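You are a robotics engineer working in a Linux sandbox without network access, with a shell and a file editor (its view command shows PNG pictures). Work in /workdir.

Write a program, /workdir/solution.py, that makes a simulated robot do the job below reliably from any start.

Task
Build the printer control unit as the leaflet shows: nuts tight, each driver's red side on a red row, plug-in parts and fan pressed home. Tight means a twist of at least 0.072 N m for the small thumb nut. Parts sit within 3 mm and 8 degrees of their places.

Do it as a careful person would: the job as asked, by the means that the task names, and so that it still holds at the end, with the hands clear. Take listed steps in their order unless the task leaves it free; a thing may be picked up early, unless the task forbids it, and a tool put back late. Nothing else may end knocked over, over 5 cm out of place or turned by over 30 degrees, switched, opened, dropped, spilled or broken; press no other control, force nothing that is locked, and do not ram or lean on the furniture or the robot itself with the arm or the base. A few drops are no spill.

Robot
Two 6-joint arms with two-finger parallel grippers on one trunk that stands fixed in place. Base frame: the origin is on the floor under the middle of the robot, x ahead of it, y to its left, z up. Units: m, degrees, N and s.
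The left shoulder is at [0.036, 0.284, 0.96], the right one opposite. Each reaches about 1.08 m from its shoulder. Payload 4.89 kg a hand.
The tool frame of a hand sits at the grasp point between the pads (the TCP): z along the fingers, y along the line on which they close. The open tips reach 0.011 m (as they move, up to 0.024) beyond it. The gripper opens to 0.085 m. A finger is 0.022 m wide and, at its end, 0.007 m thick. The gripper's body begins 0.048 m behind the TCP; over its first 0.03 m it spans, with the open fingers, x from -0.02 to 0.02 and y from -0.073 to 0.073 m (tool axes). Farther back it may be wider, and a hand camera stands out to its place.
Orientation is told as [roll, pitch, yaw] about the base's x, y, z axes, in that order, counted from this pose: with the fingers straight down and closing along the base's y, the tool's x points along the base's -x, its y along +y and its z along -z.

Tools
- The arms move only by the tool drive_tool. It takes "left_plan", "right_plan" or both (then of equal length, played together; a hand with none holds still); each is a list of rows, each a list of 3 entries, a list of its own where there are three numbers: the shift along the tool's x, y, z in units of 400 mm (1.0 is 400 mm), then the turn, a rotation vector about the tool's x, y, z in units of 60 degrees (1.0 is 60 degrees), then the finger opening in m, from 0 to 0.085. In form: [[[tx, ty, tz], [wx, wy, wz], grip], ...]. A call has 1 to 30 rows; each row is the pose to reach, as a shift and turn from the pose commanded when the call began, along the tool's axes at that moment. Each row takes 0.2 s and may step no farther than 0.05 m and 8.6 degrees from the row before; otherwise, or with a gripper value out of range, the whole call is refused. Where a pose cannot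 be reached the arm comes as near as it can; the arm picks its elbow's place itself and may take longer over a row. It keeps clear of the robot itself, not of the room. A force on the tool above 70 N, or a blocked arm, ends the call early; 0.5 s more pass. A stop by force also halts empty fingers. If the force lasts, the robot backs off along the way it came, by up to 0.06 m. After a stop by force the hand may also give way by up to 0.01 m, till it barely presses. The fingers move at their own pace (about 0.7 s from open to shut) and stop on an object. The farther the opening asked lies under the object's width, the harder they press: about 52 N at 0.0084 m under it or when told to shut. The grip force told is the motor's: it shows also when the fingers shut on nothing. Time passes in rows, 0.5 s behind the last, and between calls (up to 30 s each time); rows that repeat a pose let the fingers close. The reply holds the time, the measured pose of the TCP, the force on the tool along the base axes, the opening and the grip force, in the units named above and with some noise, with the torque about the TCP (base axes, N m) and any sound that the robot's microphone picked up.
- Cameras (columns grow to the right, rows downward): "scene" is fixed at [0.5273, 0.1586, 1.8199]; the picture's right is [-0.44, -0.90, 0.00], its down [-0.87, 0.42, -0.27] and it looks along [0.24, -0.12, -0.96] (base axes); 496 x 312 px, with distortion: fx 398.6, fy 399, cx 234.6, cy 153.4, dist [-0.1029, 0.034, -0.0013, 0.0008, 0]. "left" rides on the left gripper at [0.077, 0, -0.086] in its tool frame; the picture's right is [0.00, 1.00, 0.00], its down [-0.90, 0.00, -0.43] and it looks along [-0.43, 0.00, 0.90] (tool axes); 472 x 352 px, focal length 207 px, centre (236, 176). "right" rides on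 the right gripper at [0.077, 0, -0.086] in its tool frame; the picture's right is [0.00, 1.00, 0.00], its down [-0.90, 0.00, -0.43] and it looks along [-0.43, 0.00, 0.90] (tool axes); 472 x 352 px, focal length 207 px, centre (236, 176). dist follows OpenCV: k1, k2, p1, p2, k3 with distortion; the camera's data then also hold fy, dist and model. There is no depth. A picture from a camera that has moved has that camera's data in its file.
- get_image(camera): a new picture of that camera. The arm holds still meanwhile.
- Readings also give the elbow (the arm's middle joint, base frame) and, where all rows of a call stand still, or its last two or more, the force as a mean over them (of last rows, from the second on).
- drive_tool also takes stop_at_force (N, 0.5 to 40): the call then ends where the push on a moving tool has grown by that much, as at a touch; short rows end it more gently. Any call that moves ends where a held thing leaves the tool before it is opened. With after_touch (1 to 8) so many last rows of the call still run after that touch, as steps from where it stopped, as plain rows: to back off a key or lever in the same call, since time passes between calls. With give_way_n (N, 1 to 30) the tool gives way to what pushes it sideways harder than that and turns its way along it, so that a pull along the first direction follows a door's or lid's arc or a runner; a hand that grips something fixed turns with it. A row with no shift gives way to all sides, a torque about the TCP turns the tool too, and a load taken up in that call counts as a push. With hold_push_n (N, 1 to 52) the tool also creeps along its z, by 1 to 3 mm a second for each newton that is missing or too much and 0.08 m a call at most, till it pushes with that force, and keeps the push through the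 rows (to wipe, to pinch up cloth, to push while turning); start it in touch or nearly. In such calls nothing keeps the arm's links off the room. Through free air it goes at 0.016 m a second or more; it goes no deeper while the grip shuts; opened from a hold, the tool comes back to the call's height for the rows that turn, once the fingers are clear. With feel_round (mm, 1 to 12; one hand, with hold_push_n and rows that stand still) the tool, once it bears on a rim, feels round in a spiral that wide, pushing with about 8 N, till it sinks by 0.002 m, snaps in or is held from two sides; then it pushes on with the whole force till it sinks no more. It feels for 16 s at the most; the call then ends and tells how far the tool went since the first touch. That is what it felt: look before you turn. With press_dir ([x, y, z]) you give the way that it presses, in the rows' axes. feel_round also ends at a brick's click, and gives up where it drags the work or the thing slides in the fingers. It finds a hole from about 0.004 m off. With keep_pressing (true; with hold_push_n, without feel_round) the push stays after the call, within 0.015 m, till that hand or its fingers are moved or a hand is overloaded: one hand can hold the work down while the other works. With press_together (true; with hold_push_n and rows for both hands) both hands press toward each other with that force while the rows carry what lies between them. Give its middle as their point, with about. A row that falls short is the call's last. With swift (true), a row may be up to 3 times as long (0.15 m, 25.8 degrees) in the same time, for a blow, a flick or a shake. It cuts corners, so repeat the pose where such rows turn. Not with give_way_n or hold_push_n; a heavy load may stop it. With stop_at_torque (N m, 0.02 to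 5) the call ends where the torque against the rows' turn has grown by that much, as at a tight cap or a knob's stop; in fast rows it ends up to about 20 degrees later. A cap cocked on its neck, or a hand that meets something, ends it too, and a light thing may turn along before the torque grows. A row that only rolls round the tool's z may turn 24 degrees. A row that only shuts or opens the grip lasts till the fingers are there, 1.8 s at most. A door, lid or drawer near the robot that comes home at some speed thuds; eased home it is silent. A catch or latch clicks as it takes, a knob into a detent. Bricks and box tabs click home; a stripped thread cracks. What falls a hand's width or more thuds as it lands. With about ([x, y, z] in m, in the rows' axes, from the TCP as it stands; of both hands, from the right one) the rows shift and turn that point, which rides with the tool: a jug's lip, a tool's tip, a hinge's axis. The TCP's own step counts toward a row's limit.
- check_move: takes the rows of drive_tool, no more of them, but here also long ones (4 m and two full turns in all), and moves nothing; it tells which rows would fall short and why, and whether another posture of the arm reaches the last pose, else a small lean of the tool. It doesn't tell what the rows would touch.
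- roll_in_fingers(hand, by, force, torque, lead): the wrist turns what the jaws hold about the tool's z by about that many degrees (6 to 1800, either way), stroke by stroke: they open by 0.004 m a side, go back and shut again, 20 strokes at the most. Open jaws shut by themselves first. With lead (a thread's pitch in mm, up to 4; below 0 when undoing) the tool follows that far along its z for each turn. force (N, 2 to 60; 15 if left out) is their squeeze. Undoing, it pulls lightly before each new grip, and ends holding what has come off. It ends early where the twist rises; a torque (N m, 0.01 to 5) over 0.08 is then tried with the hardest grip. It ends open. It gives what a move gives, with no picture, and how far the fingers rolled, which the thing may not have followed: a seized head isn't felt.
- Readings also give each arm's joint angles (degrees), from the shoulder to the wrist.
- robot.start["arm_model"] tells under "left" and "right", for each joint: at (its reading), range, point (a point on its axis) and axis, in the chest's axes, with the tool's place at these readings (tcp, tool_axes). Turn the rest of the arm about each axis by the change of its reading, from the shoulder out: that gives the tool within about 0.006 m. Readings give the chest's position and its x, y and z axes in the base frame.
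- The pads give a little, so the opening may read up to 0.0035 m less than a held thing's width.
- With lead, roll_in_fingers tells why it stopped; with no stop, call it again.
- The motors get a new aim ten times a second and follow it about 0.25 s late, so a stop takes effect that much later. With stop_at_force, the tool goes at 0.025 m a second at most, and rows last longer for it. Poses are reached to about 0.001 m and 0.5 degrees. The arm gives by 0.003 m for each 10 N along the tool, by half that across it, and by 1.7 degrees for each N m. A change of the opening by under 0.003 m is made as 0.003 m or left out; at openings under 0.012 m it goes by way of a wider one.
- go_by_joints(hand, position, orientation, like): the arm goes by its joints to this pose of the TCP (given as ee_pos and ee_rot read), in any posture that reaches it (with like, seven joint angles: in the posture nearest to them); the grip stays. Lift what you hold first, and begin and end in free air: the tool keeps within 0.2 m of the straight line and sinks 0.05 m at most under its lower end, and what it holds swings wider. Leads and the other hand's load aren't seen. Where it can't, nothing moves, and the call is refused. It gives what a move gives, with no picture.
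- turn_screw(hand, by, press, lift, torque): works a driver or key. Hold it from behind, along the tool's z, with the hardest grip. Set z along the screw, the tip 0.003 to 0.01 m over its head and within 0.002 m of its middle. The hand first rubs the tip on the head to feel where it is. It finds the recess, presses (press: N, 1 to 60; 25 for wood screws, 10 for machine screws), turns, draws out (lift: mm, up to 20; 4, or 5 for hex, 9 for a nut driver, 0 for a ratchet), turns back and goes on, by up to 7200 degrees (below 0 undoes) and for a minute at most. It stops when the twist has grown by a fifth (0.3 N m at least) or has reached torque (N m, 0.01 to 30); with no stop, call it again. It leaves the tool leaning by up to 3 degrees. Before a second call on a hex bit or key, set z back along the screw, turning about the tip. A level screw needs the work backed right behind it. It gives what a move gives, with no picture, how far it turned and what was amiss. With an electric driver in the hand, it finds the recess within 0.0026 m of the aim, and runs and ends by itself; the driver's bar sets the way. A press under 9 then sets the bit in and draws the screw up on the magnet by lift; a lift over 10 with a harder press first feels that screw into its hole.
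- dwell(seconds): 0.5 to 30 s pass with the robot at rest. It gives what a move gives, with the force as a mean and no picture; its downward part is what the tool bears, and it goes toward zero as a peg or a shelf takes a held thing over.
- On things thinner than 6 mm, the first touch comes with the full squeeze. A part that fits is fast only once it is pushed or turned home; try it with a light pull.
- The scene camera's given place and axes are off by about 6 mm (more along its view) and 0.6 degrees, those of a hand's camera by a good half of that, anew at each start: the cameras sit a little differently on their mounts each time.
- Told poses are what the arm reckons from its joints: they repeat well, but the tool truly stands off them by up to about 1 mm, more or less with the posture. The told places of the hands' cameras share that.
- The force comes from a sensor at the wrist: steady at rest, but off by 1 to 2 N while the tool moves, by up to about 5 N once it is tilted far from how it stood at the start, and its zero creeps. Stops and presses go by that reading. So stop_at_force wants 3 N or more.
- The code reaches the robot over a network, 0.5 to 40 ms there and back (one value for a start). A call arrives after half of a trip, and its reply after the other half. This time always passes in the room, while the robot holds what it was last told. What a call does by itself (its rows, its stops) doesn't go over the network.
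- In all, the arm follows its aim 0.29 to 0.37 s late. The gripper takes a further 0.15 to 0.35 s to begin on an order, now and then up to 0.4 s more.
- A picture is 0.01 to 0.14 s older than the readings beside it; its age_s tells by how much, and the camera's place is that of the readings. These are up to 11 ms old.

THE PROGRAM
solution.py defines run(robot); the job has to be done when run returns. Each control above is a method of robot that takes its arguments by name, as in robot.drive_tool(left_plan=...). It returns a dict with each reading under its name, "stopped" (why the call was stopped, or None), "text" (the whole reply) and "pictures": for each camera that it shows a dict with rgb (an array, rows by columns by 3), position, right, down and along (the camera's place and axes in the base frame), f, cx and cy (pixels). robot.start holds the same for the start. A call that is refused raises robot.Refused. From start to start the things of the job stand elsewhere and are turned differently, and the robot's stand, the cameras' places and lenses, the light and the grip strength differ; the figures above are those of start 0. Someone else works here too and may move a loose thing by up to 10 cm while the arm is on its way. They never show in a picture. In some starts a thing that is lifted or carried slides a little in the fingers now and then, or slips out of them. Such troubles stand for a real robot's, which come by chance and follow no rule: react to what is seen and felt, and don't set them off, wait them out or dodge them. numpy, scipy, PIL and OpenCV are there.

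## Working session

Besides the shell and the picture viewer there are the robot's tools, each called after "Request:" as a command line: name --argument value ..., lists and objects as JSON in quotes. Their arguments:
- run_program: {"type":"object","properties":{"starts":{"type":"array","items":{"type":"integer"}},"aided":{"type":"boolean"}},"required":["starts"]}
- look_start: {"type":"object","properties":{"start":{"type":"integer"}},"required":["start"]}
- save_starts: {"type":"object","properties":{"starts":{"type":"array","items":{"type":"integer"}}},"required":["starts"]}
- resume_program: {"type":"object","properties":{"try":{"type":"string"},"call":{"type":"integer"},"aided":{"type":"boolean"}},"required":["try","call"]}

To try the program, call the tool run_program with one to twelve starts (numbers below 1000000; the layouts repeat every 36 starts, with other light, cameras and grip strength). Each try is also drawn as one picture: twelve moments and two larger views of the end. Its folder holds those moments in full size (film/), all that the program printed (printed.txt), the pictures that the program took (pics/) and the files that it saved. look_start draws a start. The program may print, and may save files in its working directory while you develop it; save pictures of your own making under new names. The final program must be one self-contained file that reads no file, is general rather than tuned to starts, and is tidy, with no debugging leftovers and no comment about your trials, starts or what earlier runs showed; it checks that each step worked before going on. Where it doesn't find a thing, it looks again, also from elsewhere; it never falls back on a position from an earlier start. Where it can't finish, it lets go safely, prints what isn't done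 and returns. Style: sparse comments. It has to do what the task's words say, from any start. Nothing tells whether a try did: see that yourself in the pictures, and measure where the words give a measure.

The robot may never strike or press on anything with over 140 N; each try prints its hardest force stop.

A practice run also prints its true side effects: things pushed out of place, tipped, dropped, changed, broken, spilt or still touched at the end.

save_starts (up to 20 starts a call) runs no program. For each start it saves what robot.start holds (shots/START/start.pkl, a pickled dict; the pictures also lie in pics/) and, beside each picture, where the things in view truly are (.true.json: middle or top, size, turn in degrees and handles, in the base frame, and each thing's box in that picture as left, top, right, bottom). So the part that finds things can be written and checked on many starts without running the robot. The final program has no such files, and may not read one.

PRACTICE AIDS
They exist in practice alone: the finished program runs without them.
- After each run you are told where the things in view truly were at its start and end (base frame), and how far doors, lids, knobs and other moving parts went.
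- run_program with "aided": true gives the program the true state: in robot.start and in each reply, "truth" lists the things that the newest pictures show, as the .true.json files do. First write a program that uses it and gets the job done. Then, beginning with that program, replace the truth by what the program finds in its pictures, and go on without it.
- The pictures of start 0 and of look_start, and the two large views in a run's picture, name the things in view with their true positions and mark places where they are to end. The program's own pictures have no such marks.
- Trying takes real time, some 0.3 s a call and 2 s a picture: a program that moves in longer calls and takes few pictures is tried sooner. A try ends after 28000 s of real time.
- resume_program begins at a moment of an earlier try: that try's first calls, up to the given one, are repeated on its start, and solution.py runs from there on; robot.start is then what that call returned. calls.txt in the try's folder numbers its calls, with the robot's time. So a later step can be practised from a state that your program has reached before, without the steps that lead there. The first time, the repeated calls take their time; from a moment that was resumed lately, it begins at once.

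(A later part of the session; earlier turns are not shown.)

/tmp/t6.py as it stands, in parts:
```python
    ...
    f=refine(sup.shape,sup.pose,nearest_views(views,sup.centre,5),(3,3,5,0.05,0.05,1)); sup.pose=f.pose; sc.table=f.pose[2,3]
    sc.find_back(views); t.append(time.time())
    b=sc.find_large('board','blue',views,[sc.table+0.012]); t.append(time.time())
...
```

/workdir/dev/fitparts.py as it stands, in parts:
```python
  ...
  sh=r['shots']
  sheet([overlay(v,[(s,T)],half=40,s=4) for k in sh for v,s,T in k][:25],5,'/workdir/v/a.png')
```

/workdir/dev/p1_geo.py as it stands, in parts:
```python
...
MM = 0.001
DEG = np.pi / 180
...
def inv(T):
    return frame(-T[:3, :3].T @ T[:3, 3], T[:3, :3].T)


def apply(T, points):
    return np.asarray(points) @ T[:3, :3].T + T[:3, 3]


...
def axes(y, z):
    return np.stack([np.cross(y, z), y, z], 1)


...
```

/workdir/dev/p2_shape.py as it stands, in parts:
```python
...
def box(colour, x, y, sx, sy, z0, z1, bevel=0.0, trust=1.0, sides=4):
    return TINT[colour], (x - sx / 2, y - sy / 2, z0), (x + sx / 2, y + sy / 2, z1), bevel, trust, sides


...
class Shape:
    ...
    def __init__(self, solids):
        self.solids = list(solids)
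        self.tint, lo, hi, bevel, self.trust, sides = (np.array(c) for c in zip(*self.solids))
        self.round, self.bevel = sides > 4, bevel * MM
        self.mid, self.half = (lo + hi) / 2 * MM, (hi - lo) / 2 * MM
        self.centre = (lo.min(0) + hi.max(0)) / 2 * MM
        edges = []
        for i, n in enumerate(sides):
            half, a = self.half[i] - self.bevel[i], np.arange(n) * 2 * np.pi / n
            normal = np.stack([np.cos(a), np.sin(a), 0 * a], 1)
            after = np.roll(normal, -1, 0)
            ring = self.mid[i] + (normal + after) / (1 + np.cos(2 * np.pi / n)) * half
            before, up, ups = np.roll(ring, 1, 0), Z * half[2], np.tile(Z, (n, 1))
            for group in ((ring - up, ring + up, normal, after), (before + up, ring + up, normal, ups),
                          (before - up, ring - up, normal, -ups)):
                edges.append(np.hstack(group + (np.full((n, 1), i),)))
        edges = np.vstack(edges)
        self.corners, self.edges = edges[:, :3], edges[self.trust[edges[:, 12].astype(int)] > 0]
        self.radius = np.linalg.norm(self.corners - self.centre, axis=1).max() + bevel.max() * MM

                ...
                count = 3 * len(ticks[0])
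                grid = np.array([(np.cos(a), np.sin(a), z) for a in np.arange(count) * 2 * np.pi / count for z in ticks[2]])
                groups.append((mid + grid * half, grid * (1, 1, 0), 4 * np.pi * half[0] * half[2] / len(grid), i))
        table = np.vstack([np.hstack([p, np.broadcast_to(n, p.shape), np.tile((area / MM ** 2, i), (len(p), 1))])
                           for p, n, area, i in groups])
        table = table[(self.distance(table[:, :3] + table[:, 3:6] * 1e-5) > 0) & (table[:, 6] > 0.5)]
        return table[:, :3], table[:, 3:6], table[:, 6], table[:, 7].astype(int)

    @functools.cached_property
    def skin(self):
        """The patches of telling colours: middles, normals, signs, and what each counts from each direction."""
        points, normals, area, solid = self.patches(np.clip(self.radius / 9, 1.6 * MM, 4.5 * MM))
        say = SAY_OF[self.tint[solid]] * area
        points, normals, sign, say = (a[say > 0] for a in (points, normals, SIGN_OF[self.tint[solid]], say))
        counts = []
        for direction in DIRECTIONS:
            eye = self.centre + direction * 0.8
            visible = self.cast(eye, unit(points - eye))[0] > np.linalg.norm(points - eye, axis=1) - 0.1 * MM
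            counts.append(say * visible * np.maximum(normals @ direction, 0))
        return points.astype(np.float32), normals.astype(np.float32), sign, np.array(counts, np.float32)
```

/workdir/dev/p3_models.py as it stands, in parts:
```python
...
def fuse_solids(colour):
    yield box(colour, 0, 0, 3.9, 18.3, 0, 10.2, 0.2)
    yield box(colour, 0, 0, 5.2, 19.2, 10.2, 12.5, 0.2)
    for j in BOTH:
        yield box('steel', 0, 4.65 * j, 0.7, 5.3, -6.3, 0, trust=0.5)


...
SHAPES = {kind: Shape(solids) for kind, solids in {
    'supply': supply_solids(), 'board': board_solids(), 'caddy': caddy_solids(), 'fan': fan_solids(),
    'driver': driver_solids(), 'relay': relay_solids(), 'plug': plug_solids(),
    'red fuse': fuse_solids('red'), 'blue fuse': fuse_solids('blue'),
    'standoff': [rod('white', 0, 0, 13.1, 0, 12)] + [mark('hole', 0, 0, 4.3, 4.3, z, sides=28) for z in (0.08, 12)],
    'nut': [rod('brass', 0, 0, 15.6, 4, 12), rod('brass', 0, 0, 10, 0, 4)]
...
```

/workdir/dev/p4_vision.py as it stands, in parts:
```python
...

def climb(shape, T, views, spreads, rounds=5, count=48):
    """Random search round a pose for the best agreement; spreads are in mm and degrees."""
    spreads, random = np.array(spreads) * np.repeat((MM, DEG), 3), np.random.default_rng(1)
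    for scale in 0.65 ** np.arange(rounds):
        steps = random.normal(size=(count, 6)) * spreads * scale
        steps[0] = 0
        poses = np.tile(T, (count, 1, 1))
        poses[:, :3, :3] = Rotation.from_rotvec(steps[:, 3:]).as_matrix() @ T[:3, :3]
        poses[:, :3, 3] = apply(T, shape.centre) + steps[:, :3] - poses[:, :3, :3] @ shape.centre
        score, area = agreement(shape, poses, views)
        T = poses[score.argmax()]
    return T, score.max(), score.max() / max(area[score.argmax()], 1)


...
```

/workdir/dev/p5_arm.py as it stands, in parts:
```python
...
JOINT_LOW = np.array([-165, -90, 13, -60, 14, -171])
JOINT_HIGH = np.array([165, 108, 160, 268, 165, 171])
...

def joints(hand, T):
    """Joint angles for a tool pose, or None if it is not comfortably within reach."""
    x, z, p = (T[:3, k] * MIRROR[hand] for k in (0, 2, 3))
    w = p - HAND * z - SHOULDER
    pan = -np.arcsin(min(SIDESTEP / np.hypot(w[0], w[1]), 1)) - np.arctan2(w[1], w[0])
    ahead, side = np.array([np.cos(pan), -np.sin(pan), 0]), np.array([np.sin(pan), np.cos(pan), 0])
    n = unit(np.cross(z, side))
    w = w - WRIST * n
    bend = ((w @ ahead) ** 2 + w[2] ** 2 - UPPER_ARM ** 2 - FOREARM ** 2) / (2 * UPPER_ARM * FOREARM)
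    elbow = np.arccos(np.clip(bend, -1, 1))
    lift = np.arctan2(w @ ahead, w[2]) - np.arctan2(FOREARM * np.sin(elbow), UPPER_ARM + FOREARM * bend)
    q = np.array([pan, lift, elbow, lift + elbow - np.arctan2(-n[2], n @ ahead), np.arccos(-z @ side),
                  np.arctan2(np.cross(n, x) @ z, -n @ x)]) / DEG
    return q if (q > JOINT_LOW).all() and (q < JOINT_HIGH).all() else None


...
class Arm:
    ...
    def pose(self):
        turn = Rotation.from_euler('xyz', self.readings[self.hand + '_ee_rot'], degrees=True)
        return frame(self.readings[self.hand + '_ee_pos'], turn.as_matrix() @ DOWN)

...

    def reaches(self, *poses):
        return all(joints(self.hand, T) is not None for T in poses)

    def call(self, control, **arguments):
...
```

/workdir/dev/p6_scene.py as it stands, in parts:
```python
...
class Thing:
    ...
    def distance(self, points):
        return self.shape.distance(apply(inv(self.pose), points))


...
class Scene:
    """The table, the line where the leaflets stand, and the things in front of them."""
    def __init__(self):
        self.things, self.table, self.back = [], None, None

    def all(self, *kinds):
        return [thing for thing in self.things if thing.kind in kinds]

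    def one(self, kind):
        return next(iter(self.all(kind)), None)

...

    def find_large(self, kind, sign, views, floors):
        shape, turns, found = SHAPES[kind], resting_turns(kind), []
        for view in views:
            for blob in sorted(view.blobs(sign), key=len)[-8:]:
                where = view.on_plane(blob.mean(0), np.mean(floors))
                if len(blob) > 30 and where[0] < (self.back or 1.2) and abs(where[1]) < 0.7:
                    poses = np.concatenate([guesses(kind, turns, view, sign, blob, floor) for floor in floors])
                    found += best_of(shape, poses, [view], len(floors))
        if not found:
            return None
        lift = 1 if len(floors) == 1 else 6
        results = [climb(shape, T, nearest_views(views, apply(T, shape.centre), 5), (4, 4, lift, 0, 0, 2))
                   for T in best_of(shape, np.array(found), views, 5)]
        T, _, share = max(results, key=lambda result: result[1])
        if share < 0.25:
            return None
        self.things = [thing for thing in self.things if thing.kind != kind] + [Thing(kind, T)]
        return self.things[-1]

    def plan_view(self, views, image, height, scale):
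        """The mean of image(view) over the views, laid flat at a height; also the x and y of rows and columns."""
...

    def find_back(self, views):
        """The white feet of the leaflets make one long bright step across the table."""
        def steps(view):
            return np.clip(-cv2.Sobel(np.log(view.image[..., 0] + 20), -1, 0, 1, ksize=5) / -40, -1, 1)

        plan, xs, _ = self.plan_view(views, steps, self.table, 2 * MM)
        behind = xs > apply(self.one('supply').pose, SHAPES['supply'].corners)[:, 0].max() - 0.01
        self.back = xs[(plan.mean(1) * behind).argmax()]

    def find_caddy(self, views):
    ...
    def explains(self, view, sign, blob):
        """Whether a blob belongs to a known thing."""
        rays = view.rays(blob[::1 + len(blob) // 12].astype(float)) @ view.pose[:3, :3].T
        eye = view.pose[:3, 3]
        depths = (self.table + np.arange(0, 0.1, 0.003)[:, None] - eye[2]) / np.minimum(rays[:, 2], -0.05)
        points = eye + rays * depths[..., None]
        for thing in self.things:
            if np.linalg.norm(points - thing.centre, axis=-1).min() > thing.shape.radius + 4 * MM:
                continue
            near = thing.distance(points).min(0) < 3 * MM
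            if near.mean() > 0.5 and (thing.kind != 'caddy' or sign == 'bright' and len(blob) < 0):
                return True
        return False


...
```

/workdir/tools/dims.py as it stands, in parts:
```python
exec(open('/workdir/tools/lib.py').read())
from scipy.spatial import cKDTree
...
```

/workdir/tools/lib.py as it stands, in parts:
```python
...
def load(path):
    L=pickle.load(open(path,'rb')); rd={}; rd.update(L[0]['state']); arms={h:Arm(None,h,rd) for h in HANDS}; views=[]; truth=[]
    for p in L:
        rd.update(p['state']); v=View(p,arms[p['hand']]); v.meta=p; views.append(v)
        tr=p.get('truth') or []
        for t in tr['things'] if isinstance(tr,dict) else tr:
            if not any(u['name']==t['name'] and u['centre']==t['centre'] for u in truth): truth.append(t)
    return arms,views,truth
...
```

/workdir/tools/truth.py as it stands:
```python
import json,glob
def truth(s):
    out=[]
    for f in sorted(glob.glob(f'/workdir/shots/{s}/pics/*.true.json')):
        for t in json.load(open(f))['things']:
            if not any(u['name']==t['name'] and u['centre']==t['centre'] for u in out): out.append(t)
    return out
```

View /workdir/start0/pics/000_scene.png

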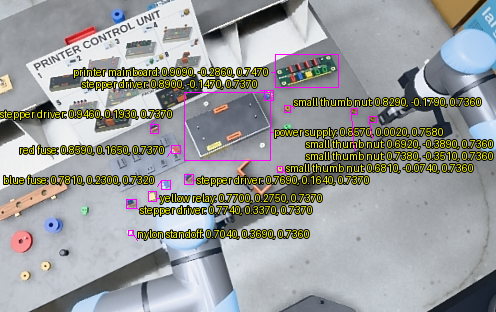

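```bash
cd /workdir && ls start0/pics shots/0 shots/0/pics runs/008_start0 runs/007_start0; cat shots/0/pics/*scene*.true.json | head -c 7000; cat dev/base1.py dev/e3.py dev/e4.py
```

```text
runs/007_start0:
calls.txt
film
film.png
log.pkl
pics
printed.txt
solution.py

runs/008_start0:
calls.txt
film
film.png
log.pkl
pics
printed.txt
solution.py

shots/0:
pics
start.pkl

shots/0/pics:
000_left.json
000_left.png
000_left.true.json
000_right.json
000_right.png
000_right.true.json
000_scene.json
000_scene.png
000_scene.true.json

start0/pics:
000_left.json
000_left.png
000_right.json
000_right.png
000_scene.json
000_scene.png
{"time_s": 0.0, "things": [{"name": "power supply", "centre": [0.857, 0.002, 0.758], "size": [0.215, 0.115, 0.056], "yaw": -92.0, "tilt": 0, "foot_top_z": [0.73, 0.786], "box": [184, 92, 270, 160]}, {"name": "printer mainboard", "centre": [0.909, -0.286, 0.747], "size": [0.18, 0.056, 0.01], "yaw": -98.0, "tilt": 0, "foot_top_z": [0.742, 0.752], "box": [275, 54, 338, 87]}, {"name": "nylon standoff", "centre": [0.657, 0.149, 0.736], "size": [0.013, 0.013, 0.012], "yaw": 104.0, "tilt": 0, "foot_top_z": [0.73, 0.742]}, {"name": "nylon standoff", "centre": [0.763, -0.062, 0.736], "size": [0.013, 0.013, 0.012], "yaw": 57.0, "tilt": 0, "foot_top_z": [0.73, 0.742]}, {"name": "nylon standoff", "centre": [0.704, 0.369, 0.736], "size": [0.013, 0.013, 0.012], "yaw": -164.0, "tilt": 0, "foot_top_z": [0.73, 0.742], "box": [128, 230, 133, 235]}, {"name": "small thumb nut", "centre": [0.829, -0.179, 0.736], "size": [0.016, 0.016, 0.012], "yaw": -139.0, "tilt": 0, "foot_top_z": [0.73, 0.742], "box": [284, 105, 290, 112]}, {"name": "small thumb nut", "centre": [0.692, -0.389, 0.736], "size": [0.016, 0.016, 0.012], "yaw": -155.0, "tilt": 0, "foot_top_z": [0.73, 0.742],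 "box": [369, 116, 376, 122]}, {"name": "small thumb nut", "centre": [0.681, -0.074, 0.736], "size": [0.016, 0.016, 0.012], "yaw": 68.0, "tilt": 0, "foot_top_z": [0.73, 0.742], "box": [277, 166, 282, 172]}, {"name": "small thumb nut", "centre": [0.738, -0.351, 0.736], "size": [0.016, 0.016, 0.012], "yaw": 165.0, "tilt": 0, "foot_top_z": [0.73, 0.742], "box": [351, 108, 357, 114]}, {"name": "stepper driver", "centre": [0.769, 0.164, 0.737], "size": [0.015, 0.02, 0.022], "yaw": 17.0, "tilt": 104, "foot_top_z": [0.727, 0.747], "box": [184, 174, 193, 184]}, {"name": "stepper driver", "centre": [0.946, 0.193, 0.737], "size": [0.015, 0.02, 0.022], "yaw": 2.0, "tilt": 104, "foot_top_z": [0.727, 0.747], "box": [150, 124, 158, 133]}, {"name": "stepper driver", "centre": [0.89, -0.147, 0.737], "size": [0.015, 0.02, 0.022], "yaw": 105.0, "tilt": 104, "foot_top_z": [0.727, 0.747], "box": [264, 90, 273, 100]}, {"name": "stepper driver", "centre": [0.774, 0.337, 0.737], "size": [0.015, 0.02, 0.022], "yaw": -6.0, "tilt": 104, "foot_top_z": [0.727, 0.747], "box": [126, 199, 136, 208]}, {"name": "red fuse", "centre": [0.859, 0.165, 0.737], "size": [0.005, 0.019, 0.019], "yaw": 103.0, "tilt": 87, "foot_top_z": [0.734, 0.741], "box": [171, 145, 180, 153]}, {"name": "blue fuse", "centre": [0.781, 0.23, 0.732], "size": [0.005, 0.019, 0.019], "yaw": 89.0, "tilt": 87, "foot_top_z": [0.729, 0.736], "box": [161, 180, 170, 189]}, {"name": "yellow relay", "centre": [0.77, 0.275, 0.737], "size": [0.016, 0.015, 0.027], "yaw": -99.0, "tilt": 90, "foot_top_z": [0.73, 0.745], "box": [148, 191, 156, 201]}]}import numpy as np, cv2, pickle, time
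from scipy.spatial.transform import Rotation as Rot
np.set_printoptions(precision=4,suppress=True,linewidth=200)
R0 = np.diag([-1.0, 1.0, -1.0])
def rpy(r, p, y):
    return Rot.from_euler('xyz', [r, p, y], degrees=True).as_matrix() @ R0
def rotv(v): return Rot.from_rotvec(v).as_matrix()
def logr(R): return Rot.from_matrix(R).as_rotvec()
def Rz(d): return rotv([0,0,np.radians(d)])
def Ry(d): return rotv([0,np.radians(d),0])
def Rx(d): return rotv([np.radians(d),0,0])
L1,L2,D4,D5,D6=0.425,0.392,0.134,0.1,0.242
BASE=np.array([0.06,0.42,0.96]); MIR=np.array([1,-1,1.])
def ik(h,p,R):
    x,z=R[:,0],R[:,2]; p=np.array(p,float)
    if h=='right': p,x,z=p*MIR,x*MIR,z*MIR
    w=p-D6*z-BASE
    q1=-np.arcsin(D4/np.hypot(w[0],w[1]))-np.arctan2(w[1],w[0])
    u=np.array([np.cos(q1),-np.sin(q1),0]); a=np.array([np.sin(q1),np.cos(q1),0])
    n=np.cross(z,a); n/=np.linalg.norm(n)
    t=w-D5*n; U,Z=t@u,t[2]
    c=(U*U+Z*Z-L1*L1-L2*L2)/(2*L1*L2)
    if abs(c)>1: return None
    q3=np.arccos(c); q2=np.arctan2(U,Z)-np.arctan2(L2*np.sin(q3),L1+L2*c)
    q4=q2+q3-np.arctan2(-n[2],n@u)
    q6=np.arctan2(np.cross(-n,x)@-z,-n@x)
    return np.degrees([q1,q2,q3,q4,np.arccos(-z@a),q6])
def fk(h,q):
    q1,q2,q3,q4,q5,q6=np.radians(q)
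    u=np.array([np.cos(q1),-np.sin(q1),0]); a=np.array([np.sin(q1),np.cos(q1),0]); up=np.array([0,0,1.])
    ph=q2+q3-q4; n=u*np.cos(ph)-up*np.sin(ph)
    z=-a*np.cos(q5)+np.cross(a,n)*np.sin(q5)
    x=-n*np.cos(q6)+np.cross(z,n)*np.sin(q6)
    p=BASE+u*(L1*np.sin(q2)+L2*np.sin(q2+q3))+up*(L1*np.cos(q2)+L2*np.cos(q2+q3))-a*D4+n*D5+z*D6
    if h=='right': p,x,z=p*MIR,x*MIR,z*MIR
    return p,np.stack([x,np.cross(z,x),z],1)
class Bot:
    def __init__(s, robot):
        s.r = robot; s.last = robot.start; s.grip = {h: min(0.085,robot.start[h+'_grip_width']) for h in ('left','right')}; s.log=[]
    def pose(s, h):
        return np.array(s.last[h+'_ee_pos'], float), rpy(*s.last[h+'_ee_rot'])
    def drive(s,**kw):
        s.last=s.r.drive_tool(**kw)
        if s.last['stopped']: print('STOP', s.last['stopped'][:70])
        extra=[l for l in s.last['text'].split('\n') if not l.startswith(('left_','right_','time_s','chest','left joints allow','right joints allow'))]
        extra=[e for e in extra if not e.startswith('stopped')]
        if extra: print('   |',extra)
        return s.last
    def follow(s,h,path,grip=None,**kw):
        g = s.grip[h] if grip is None else grip
        s.grip[h]=g
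        while path:
            p0,Ra=s.pose(h); rows=[]
            for p,R in path[:30]:
                w=np.degrees(logr(Ra.T@R))
                if np.linalg.norm(w)>160: break
                rows.append([list(Ra.T@(p-p0)/0.4),list(w/60),g])
            path=path[len(rows):]
            if s.drive(**{h+'_plan':rows},**kw)['stopped']: break
        return s.last
    def move(s, h, p=None, R=None, grip=None, step=0.045, astep=8.0, hold=0, **kw):
        p0,Ra=s.pose(h)
        if R is None: R=Ra
        p=p0 if p is None else np.array(p,float)
        qa,qb=ik(h,p0,Ra),ik(h,p,R)
        if qb is None or abs(qb[5])>174: print('UNREACHABLE',h,p,qb); return None
        ts=np.linspace(0,1,41); Rs=[fk(h,qa+(qb-qa)*t)[1] for t in ts]
        ang=max(np.degrees(np.linalg.norm(logr(a.T@b))) for a,b in zip(Rs,Rs[1:]))*40
        direct=np.degrees(np.linalg.norm(logr(Ra.T@R)))
        if direct<20: ang=direct
        n=max(1,int(np.ceil(max(np.linalg.norm(p-p0)/step,ang/astep))))
        path=[(p0+(p-p0)*i/n, Ra@rotv(logr(Ra.T@R)*i/n) if direct<20 else fk(h,qa+(qb-qa)*i/n)[1]) for i in range(1,n+1)]
        return s.follow(h,path+[(p,R)]*hold,grip,**kw)
    def look(s, h, name=''):
        rep = s.r.get_image(camera=h)
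        p=dict(rep['pictures'][h]); p['state']={k:v for k,v in s.last.items() if k not in('pictures','text','truth')}; p['truth']=rep.get('truth'); p['name']=name; p['hand']=h
        s.log.append(p)
        return p
    def save(s, name='log.pkl'):
        pickle.dump(s.log, open(name,'wb'))
    def show(s,h,tag=''):
        l=s.last; print(tag,h,'t',l['time_s'],l[h+'_ee_pos'],l[h+'_ee_rot'],'F',l[h+'_ft_force'],'T',l[h+'_wrist_torque'],'w',l[h+'_grip_width'],l[h+'_grasp_force'])
CAM = np.array([0.077,0,-0.086]); ALONG=np.array([-0.43,0,0.903])
def view_pose(target, R, dist):
    c = np.array(target) - R@ALONG*dist
    return c - R@CAM
def run(robot):
    b = Bot(robot); t0=time.time()
    h='right'
    b.move(h,[0.70,-0.25,0.80],rpy(0,0,0)); b.show(h,'arr')
    for i in range(3):
        b.drive(right_plan=[[[0,0,0],[0,0,0],0.085]]); b.show(h,'settle')
    for g in (0.085,0.056,0.03,0.02,0.012,0.005,0.0):
        b.move(h,[0.70,-0.25,0.765],rpy(0,0,0),grip=g,hold=4); b.show(h,'g%.3f'%g)
        b.look(h,'g%.3f'%g)
        b.move(h,[0.70,-0.25,0.735],step=0.002,stop_at_force=4); b.show(h,'touch')
    b.move(h,[0.70,-0.25,0.80],rpy(0,0,0),grip=0.02)
    print('time',time.time()-t0)
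    # handover rehearsal, empty hands
    c=np.array([0.72,0.0,0.86])
    zA=np.array([0,-1,-1])/2**.5; zB=np.array([0,1,-1])/2**.5
    RA=np.stack([zB,np.cross(zA,zB),zA],1); xB=np.array([-1.,0,0]); RB=np.stack([xB,np.cross(zB,xB),zB],1)
    pA=c-zA*0.02+zB*0.012; pB=c-zB*0.024
    print(ik('left',pA,RA),ik('right',pB,RB))
    b.move('left',pA,RA,grip=0.02); b.show('left')
    b.move('right',pB-zB*0.08,RB,grip=0.024); b.show('right')
    for d in (0.04,0.02,0.01,0.0):
        b.move('right',pB-zB*d,RB,step=0.01,hold=1); b.show('right',d); print(b.pose('right')[0]-(pB-zB*d), b.pose('left')[0]-pA)
        b.look('left','ho');b.look('right','ho')
    b.look('scene')
    b.move('right',grip=0.008,hold=3); b.show('right'); b.look('left','ho');b.look('right','ho')
    b.move('right',pB-zB*0.1,RB)
    b.move('left',[0.65,0.3,0.95],rpy(0,0,0))
    b.move('right',[0.8,-0.14,0.85],rpy(0,0,0),grip=0)
    print('time',time.time()-t0)
    # push the power supply from its right end
    b.move('right',[0.84,-0.125,0.85],rpy(0,0,0),grip=0)
    b.move('right',[0.84,-0.125,0.765],step=0.005,stop_at_force=5); b.show('right')
    for i in range(4):
        b.move('right',[0.84,-0.115+0.008*i,0.765],step=0.002,stop_at_force=30); b.show('right','push')
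    b.move('right',[0.84,-0.125,0.85])
    b.look('scene')
    b.save()
def run(robot):
    b = Bot(robot); t0=time.time()
    h='right'
    # support function of the shut fingers
    for r,p in [(0,0),(10,0),(20,0),(30,0),(40,0),(50,0),(0,-10),(0,-20),(0,-35),(0,20),(0,40)]:
        R=rpy(r,p,0); c=np.array([0.72,-0.25,0.745])-R[:,2]*0.024
        b.move(h,c+[0,0,0.012],R,grip=0.012,hold=1)
        b.move(h,c-[0,0,0.02],R,step=0.002,stop_at_force=4)
        pp,RR=b.pose(h); print('roll',r,'pitch',p,'tcp height',round((pp[2]-0.73)*1000,1),'tip centre height',round((pp[2]+RR[2,2]*0.0243-0.73)*1000,1),b.last[h+'_ft_force'])
        b.move(h,c+[0,0,0.012],R)
    def shots(h,name,t,views,zmin,up=0.86):
        for yaw,pitch,back in views:
            R=rpy(0,pitch,yaw)
            p=np.array([0,0,zmin]); c=p+R@CAM
            d=Rz(yaw)@np.array([1.,0,0])
            p[:2]=np.array(t[:2])-d[:2]*back-c[:2]
            p0,R0_=b.pose(h)
            if ik(h,p,R) is None: print('skip',name,yaw); continue
            if p0[2]<0.80: b.move(h,[p0[0],p0[1],0.81])
            b.move(h,p,R,hold=2,grip=0.085)
            b.look(h,name)
    shots(h,'board',[0.909,-0.286],[(-98,0,0.03),(-98,-20,0.1),(-150,-10,0.05),(-150,15,0.0),(-50,-20,0.08),(0,15,0.02),(140,10,0.02)],0.80)
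    shots(h,'fan',[0.686,0.005],[(-73,0,0.03),(-73,-30,0.1),(17,-30,0.12),(60,-20,0.09),(107,-30,0.1),(107,0,0.02),(150,-20,0.1)],0.81)
    shots(h,'psu',[0.857,0.002],[(0,0,0.07),(45,-10,0.10),(80,-20,0.16),(-45,-10,0.10),(-90,0,0.02),(130,0,0.05)],0.82)
    # the left camera looks at the right hand's fingers
    b.move('right',[0.70,-0.05,0.90],rpy(0,0,0),grip=0.02)
    R=rpy(0,-55,-90)
    b.move('left',view_pose([0.70,-0.05,0.91],R,0.19),R,hold=2); b.look('left','fingers')
    b.move('right',None,rpy(0,0,90),hold=2);b.move('left',hold=1); b.look('left','fingers')
    b.move('right',None,rpy(0,0,90),grip=0.085,hold=4); b.look('left','fingers')
    b.move('left',[0.65,0.3,0.9],rpy(0,0,0))
    shots('left','psu',[0.857,0.002],[(0,0,0.07),(-45,-10,0.10),(-80,-20,0.16),(45,-10,0.10)],0.82)
    b.move('left',[0.65,0.3,0.9],rpy(0,0,0))
    # drag the power supply by its near block
    b.move(h,[0.812,0.0,0.83],rpy(0,0,88),grip=0.03)
    b.move(h,[0.812,0.002,0.79],step=0.005,stop_at_force=5); b.show(h)
    b.move(h,grip=0.0,hold=5); b.show(h)
    for d in ([-0.02,0,0],[0,-0.04,0],[0,-0.04,0]):
        b.move(h,b.pose(h)[0]+d,step=0.004,hold=1); b.show(h)
    b.move(h,grip=0.03,hold=3); b.move(h,b.pose(h)[0]+[0,0,0.08])
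    b.save()
```

```bash
cd /workdir && cat tools/sheet.py && cat > /tmp/t7.py <<'E'
exec(open('/workdir/tools/lib.py').read())
ims=[]
for s in range(12):
    arms,views,truth=load(glob.glob(f'/workdir/runs/00[89]_start{s}/log.pkl')[0])
    sc=Scene(); sc.table=0.73
    ch=[sc.plan_view(views,lambda v:np.ascontiguousarray(v.rgb[...,k]),0.733,2.5*MM)[0] for k in (2,1,0)]
    a=np.clip(np.stack(ch,-1),0,255).astype(np.uint8)[:230][::-1,::-1]
    a=np.ascontiguousarray(a); cv2.putText(a,str(s),(5,20),0,0.7,(0,0,255),2); ims.append(a)
cv2.imwrite('/workdir/v/a.png',np.vstack([np.hstack(ims[i:i+3]) for i in range(0,12,3)]))
E
python3 /tmp/t7.py
```

```text
import pickle,sys,cv2,numpy as np
def sheet(ims,cols,out,scale=1):
    h,w=ims[0].shape[:2]
    while len(ims)%cols: ims.append(np.zeros_like(ims[0]))
    S=np.vstack([np.hstack(ims[i:i+cols]) for i in range(0,len(ims),cols)])
    if scale!=1: S=cv2.resize(S,None,fx=scale,fy=scale,interpolation=cv2.INTER_CUBIC)
    cv2.imwrite(out,S)
```

View /workdir/v/a.png

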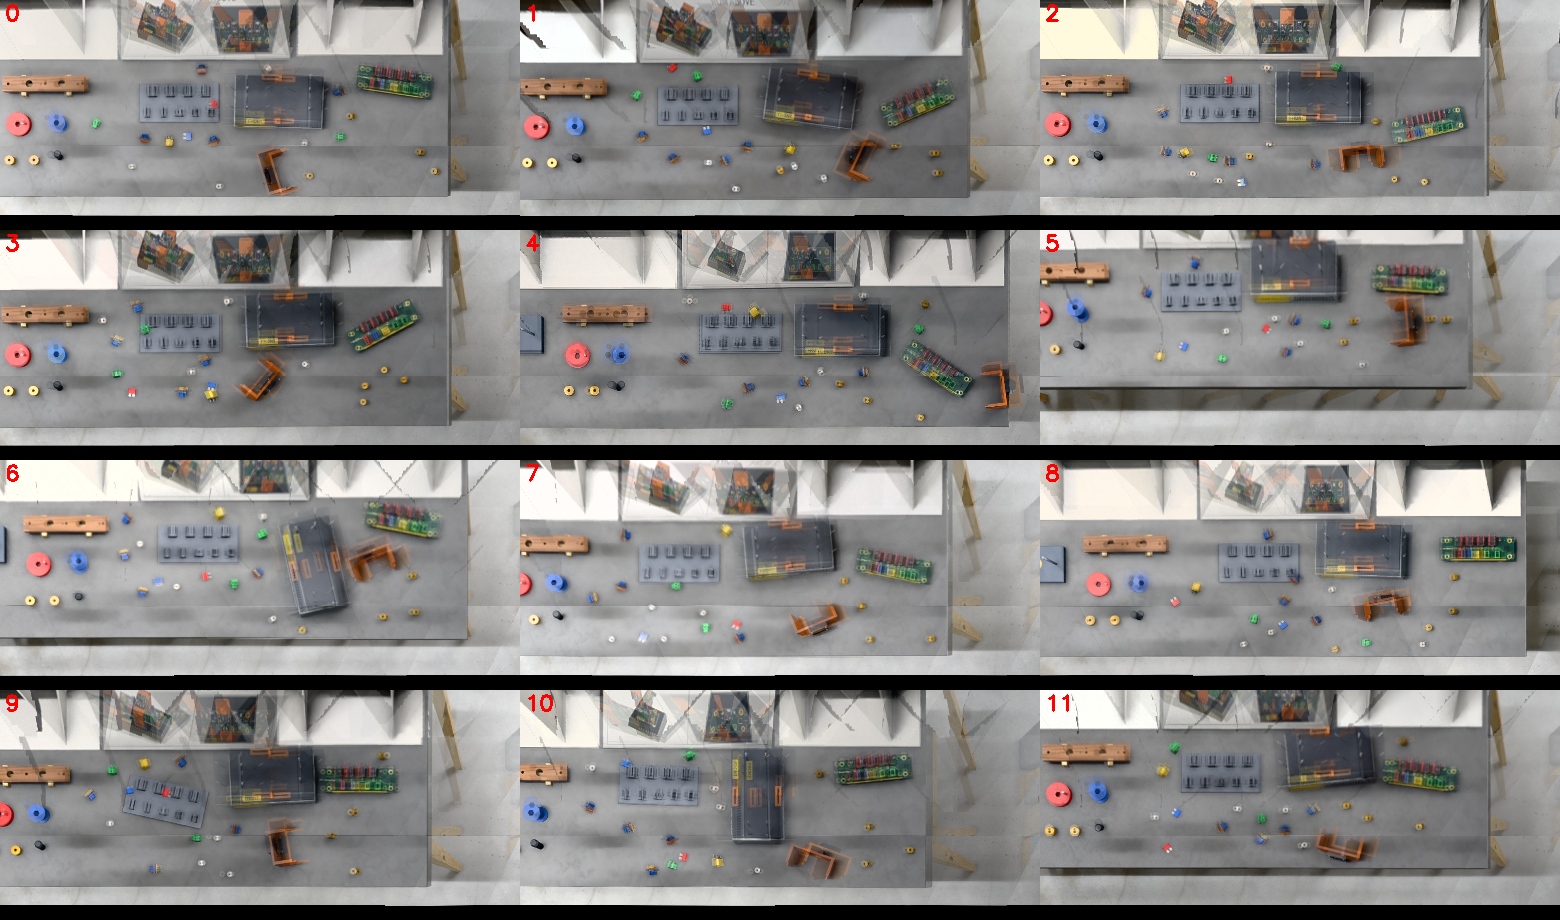

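```bash
cd /workdir && python3 - <<'E'
import re
p='dev/p2_shape.py'; s=open(p).read()
s=s.replace('''    @functools.cached_property
    def skin(self):''','''    @functools.cached_property
    def dots(self):
        """Points all over the surface, edges included."""
        groups, spacing = [], np.clip(self.radius / 10, 3 * MM, 6 * MM)
        for mid, half, is_round in zip(self.mid, self.half, self.round):
            grid = np.array(list(itertools.product(*(np.linspace(-1, 1, int(2 * h / spacing) + 2) for h in half))))
            grid = grid[np.abs(grid).max(1) == 1]
            if is_round:
                grid[:, :2] /= np.maximum(np.linalg.norm(grid[:, :2], axis=1, keepdims=True), 1)
            if half.min() > 0.2 * MM:
                groups.append(mid + grid * half)
        return np.vstack(groups)

    @functools.cached_property
    def skin(self):''')
open(p,'w').write(s)

p='dev/p5_arm.py'; s=open(p).read()
s=s.replace('''def joints(hand, T):
    """Joint angles for a tool pose, or None if it is not comfortably within reach."""
''','''def joints(hand, T):
    """Joint angles for a tool pose."""
''').replace('''    q = np.array([pan, lift, elbow, lift + elbow - np.arctan2(-n[2], n @ ahead), np.arccos(-z @ side),
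                  np.arctan2(np.cross(n, x) @ z, -n @ x)]) / DEG
    return q if (q > JOINT_LOW).all() and (q < JOINT_HIGH).all() else None
''','''    return np.array([pan, lift, elbow, lift + elbow - np.arctan2(-n[2], n @ ahead), np.arccos(-z @ side),
                     np.arctan2(np.cross(n, x) @ z, -n @ x)]) / DEG
''').replace('''    def reaches(self, *poses):
        return all(joints(self.hand, T) is not None for T in poses)
''','''    def leeway(self, *poses):
        """How many degrees the joints stay inside their limits at these poses."""
        q = np.array([joints(self.hand, T) for T in poses])
        return min((q - JOINT_LOW).min(), (JOINT_HIGH - q).min())
''')
open(p,'w').write(s)
E
cat > /tmp/lay.py <<'E'
exec(open('/workdir/tools/lib.py').read())
from truth import truth
for s in range(36):
    T=truth(s); d={t['name']:t for t in T}
    f=lambda n:(d[n]['centre'][:2],d[n]['yaw']) if n in d else None
    print(s,'psu',f('power supply'),'board',f('printer mainboard'),'caddy',f('grey parts caddy'),'fan',f('orange fan bridge'))
E
python3 /tmp/lay.py
```

```text
0 psu ([0.857, 0.002], -92.0) board ([0.909, -0.286], -98.0) caddy None fan None
1 psu ([0.87, -0.027], -98.0) board ([0.863, -0.295], -67.0) caddy None fan None
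2 psu ([0.867, 0.002], -90.0) board ([0.807, -0.275], -77.0) caddy None fan None
3 psu ([0.883, -0.022], -88.0) board ([0.878, -0.257], -62.0) caddy None fan None
4 psu ([0.86, -0.1], -90.0) board ([0.772, -0.339], -123.0) caddy None fan None
5 psu ([0.995, 0.059], -90.0) board ([0.987, -0.226], -93.0) caddy None fan None
6 psu ([0.848, -0.089], -167.0) board ([0.968, -0.31], -101.0) caddy None fan None
7 psu ([0.888, 0.026], -85.0) board ([0.851, -0.236], -101.0) caddy None fan None
8 psu ([0.883, -0.11], -92.0) board ([0.895, -0.398], -90.0) caddy None fan None
9 psu ([0.889, 0.02], -87.0) board ([0.89, -0.2], -90.0) caddy None fan None
10 psu ([0.843, 0.107], -179.0) board ([0.92, -0.19], -84.0) caddy None fan None
11 psu ([0.937, -0.02], -84.0) board ([0.906, -0.252], -97.0) caddy None fan None
12 psu ([0.911, 0.069], -92.0) board ([0.935, -0.19], -63.0) caddy None fan None
13 psu ([0.91, 0.05], -90.0) board ([0.951, -0.208], -87.0) caddy None fan None
14 psu ([0.86, 0.0], -90.0) board ([0.895, -0.295], -102.0) caddy None fan None
15 psu ([0.872, -0.123], -86.0) board ([0.93, -0.37], -89.0) caddy None fan None
16 psu ([0.887, -0.231], -92.0) board ([0.887, -0.462], -92.0) caddy None fan None
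17 psu ([0.85, -0.065], -91.0) board ([0.903, -0.302], -110.0) caddy None fan None
18 psu ([0.743, -0.055], -106.0) board ([0.893, -0.343], -97.0) caddy None fan None
19 psu ([0.839, 0.1], 169.0) board ([0.923, -0.232], -91.0) caddy None fan None
20 psu ([0.925, -0.16], -94.0) board ([0.847, -0.44], -105.0) caddy None fan None
21 psu ([0.86, 0.05], -90.0) board ([0.909, -0.235], -75.0) caddy None fan None
22 psu ([0.782, 0.046], 176.0) board ([0.91, -0.18], -83.0) caddy None fan None
23 psu ([0.79, -0.226], 94.0) board ([0.924, -0.403], -98.0) caddy None fan None
24 psu ([0.849, 0.014], -87.0) board ([0.881, -0.226], -89.0) caddy None fan None
25 psu ([0.883, -0.054], -96.0) board ([0.892, -0.319], -92.0) caddy None fan None
26 psu ([0.85, -0.08], -88.0) board ([0.887, -0.326], -114.0) caddy None fan None
27 psu ([0.859, 0.031], -89.0) board ([0.914, -0.191], -101.0) caddy None fan None
28 psu ([0.882, -0.081], -91.0) board ([0.905, -0.318], -87.0) caddy None fan None
29 psu ([0.875, -0.103], -96.0) board ([0.869, -0.34], -96.0) caddy None fan None
30 psu ([0.86, -0.05], -90.0) board ([0.877, -0.286], -85.0) caddy None fan None
31 psu ([0.853, 0.009], -88.0) board ([0.933, -0.216], -91.0) caddy None fan None
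32 psu ([0.918, -0.031], -97.0) board ([0.959, -0.264], -103.0) caddy None fan None
33 psu ([0.86, 0.0], -90.0) board ([0.869, -0.257], -93.0) caddy None fan None
34 psu ([0.86, -0.1], -90.0) board ([0.905, -0.385], -88.0) caddy None fan None
35 psu ([0.929, -0.077], -97.0) board ([0.896, -0.321], -83.0) caddy None fan None
```

```bash
cd /workdir && python3 - <<'E'
p='dev/p4_vision.py'; s=open(p).read()
s=s.replace('''def climb(shape, T, views, spreads, rounds=5, count=48):
    """Random search round a pose for the best agreement; spreads are in mm and degrees."""
''','''def climb(shape, T, views, spreads, rounds=5, count=48, along=np.eye(4)):
    """Random search round a pose for the best agreement; spreads are in mm and degrees, along the given axes."""
''').replace('''        steps = random.normal(size=(count, 6)) * spreads * scale
''','''        steps = random.normal(size=(count, 6)) * spreads * scale @ np.kron(np.eye(2), along[:3, :3].T)
''')
open(p,'w').write(s)
p='dev/p3_models.py'; s=open(p).read()
s=s.replace('''    'red fuse': fuse_solids('red'),''','''    'rest': [box('table', 0, 0, 122, 50, -12, 0, trust=0)], 'red fuse': fuse_solids('red'),''')
open(p,'w').write(s)
p='dev/p6_scene.py'; s=open(p).read()
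s=s.replace('''self.things, self.table, self.back = [], None, None''','''self.things, self.table, self.front, self.back = [], None, None, None''')
s=s.replace('''    def find_large(self''','''    def room(self, shape, T, skip=()):
        """The least distance in mm from a shape to the things and the leaflets; 30 at most."""
        corners, into = apply(T, shape.corners), inv(T)
        least = min(30 * MM, self.back - corners[:, 0].max())
        for thing in self.things:
            if thing not in skip and shape.distance(apply(into, thing.centre)) < thing.shape.radius + max(least, 0):
                dots = apply(into @ thing.pose, thing.shape.dots)
                dots = dots[(np.abs(dots - shape.centre) < shape.extent + max(least, 0)).all(1)]
                least = min(least, thing.distance(corners).min(), shape.distance(dots).min(initial=1))
        return least / MM

    def height(self, shape, T):
        """How many mm a shape stays above the table."""
        return (apply(T, shape.corners)[:, 2].min() - self.table) / MM

    def find_large(self''')
s=s.replace('''    def find_back(self, views):
        """The white feet of the leaflets make one long bright step across the table."""''','''    def find_bounds(self, views):
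        """The white feet of the leaflets make one long bright step across the table, and its front edge another."""''')
s=s.replace('''        behind = xs > apply(self.one('supply').pose, SHAPES['supply'].corners)[:, 0].max() - 0.01
        self.back = xs[(plan.mean(1) * behind).argmax()]
''','''        depths = apply(self.one('supply').pose, SHAPES['supply'].corners)[:, 0]
        self.back = xs[(plan.mean(1) * (xs > depths.max() - 0.01)).argmax()]
        self.front = xs[(np.abs(np.median(plan, 1)) * (xs < min(depths.min() + 0.02, self.back - 0.2))).argmax()]
''')
s=s.replace("""(thing.kind != 'caddy' or sign == 'bright' and len(blob) < 0)""","""thing.kind not in ('caddy', 'rest')""")
open(p,'w').write(s)
p='dev/p2_shape.py'; s=open(p).read()
s=s.replace('''        self.centre = (lo.min(0) + hi.max(0)) / 2 * MM
''','''        self.centre, self.extent = (hi.max(0) + lo.min(0)) / 2 * MM, (hi.max(0) - lo.min(0)) / 2 * MM
''')
open(p,'w').write(s)
E
sed -i 's/sc.find_back/sc.find_bounds/; s/table %.4f back %.3f.%(sc.table,sc.back)/table %.4f back %.3f front %.3f'"'"'%(sc.table,sc.back,sc.front)/' /tmp/t6.py; python3 /tmp/t6.py 0 1 2 3 4 5 6 7 8 9 10 11 | grep table | cut -c1-110
```

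```text
0 t [0.3 1.3 0.4 0.5 0.3 1.2 2.4] table 0.7301 back 0.976 front 0.630 board z 0.7427 [([1.9, -1.4, -1.2], [-0.
1 t [0.3 1.1 0.3 0.3 0.2 1.7 2.4] table 0.7300 back 0.974 front 0.630 board z 0.7430 [([-5.0, -4.7, 0.9], [0.0
2 t [0.3 1.  0.2 0.2 0.4 1.4 4.5] table 0.7305 back 0.978 front 0.630 board z 0.7425 [([-1.7, -0.5, 1.8], [-0.
3 t [0.3 1.1 0.4 0.3 0.6 1.2 1.9] table 0.7299 back 0.978 front 0.630 board z 0.7424 [([-2.0, -0.5, 1.5], [-0.
4 t [0.3 1.2 0.6 0.6 0.4 1.4 3.8] table 0.7301 back 0.984 front 0.630 board z 0.7424 [([-3.0, -1.0, 6.1], [-0.
5 t [0.3 1.  0.3 0.3 0.1 1.2 2.1] table 0.7292 back 1.080 front 0.730 board z 0.7429 [([1.8, 3.3, -0.5], [-0.2
6 t [0.3 1.1 0.3 0.3 0.4 1.2 2. ] table 0.7300 back 1.030 front 0.682 board z 0.7432 [([0.4, -0.8, -4.2], [0.1
7 t [0.3 1.1 0.2 0.2 0.2 1.2 2.1] table 0.7296 back 0.978 front 0.630 board z 0.7426 [([1.5, -0.2, -3.7], [0.2
8 t [0.3 1.2 0.2 0.5 0.2 1.1 2.6] table 0.7298 back 0.978 front 0.630 board z 0.7422 [([-0.0, 0.1, -2.4], [-0.
9 t [0.3 1.  0.3 0.3 0.3 1.2 2.2] table 0.7291 back 0.978 front 0.630 board z 0.7426 [([0.8, 7.1, -0.9], [0.37
10 t [0.3 1.  0.2 0.2 0.2 1.  1.5] table 0.7300 back 0.980 front 0.632 board z 0.7417 [([-1.0, 3.3, 2.6], [0.2
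11 t [0.3 0.9 0.2 0.2 0.2 1.1 1.3] table 0.7295 back 1.032 front 0.682 board z 0.7427 [([-3.3, 4.0, 1.7], [0.0
```

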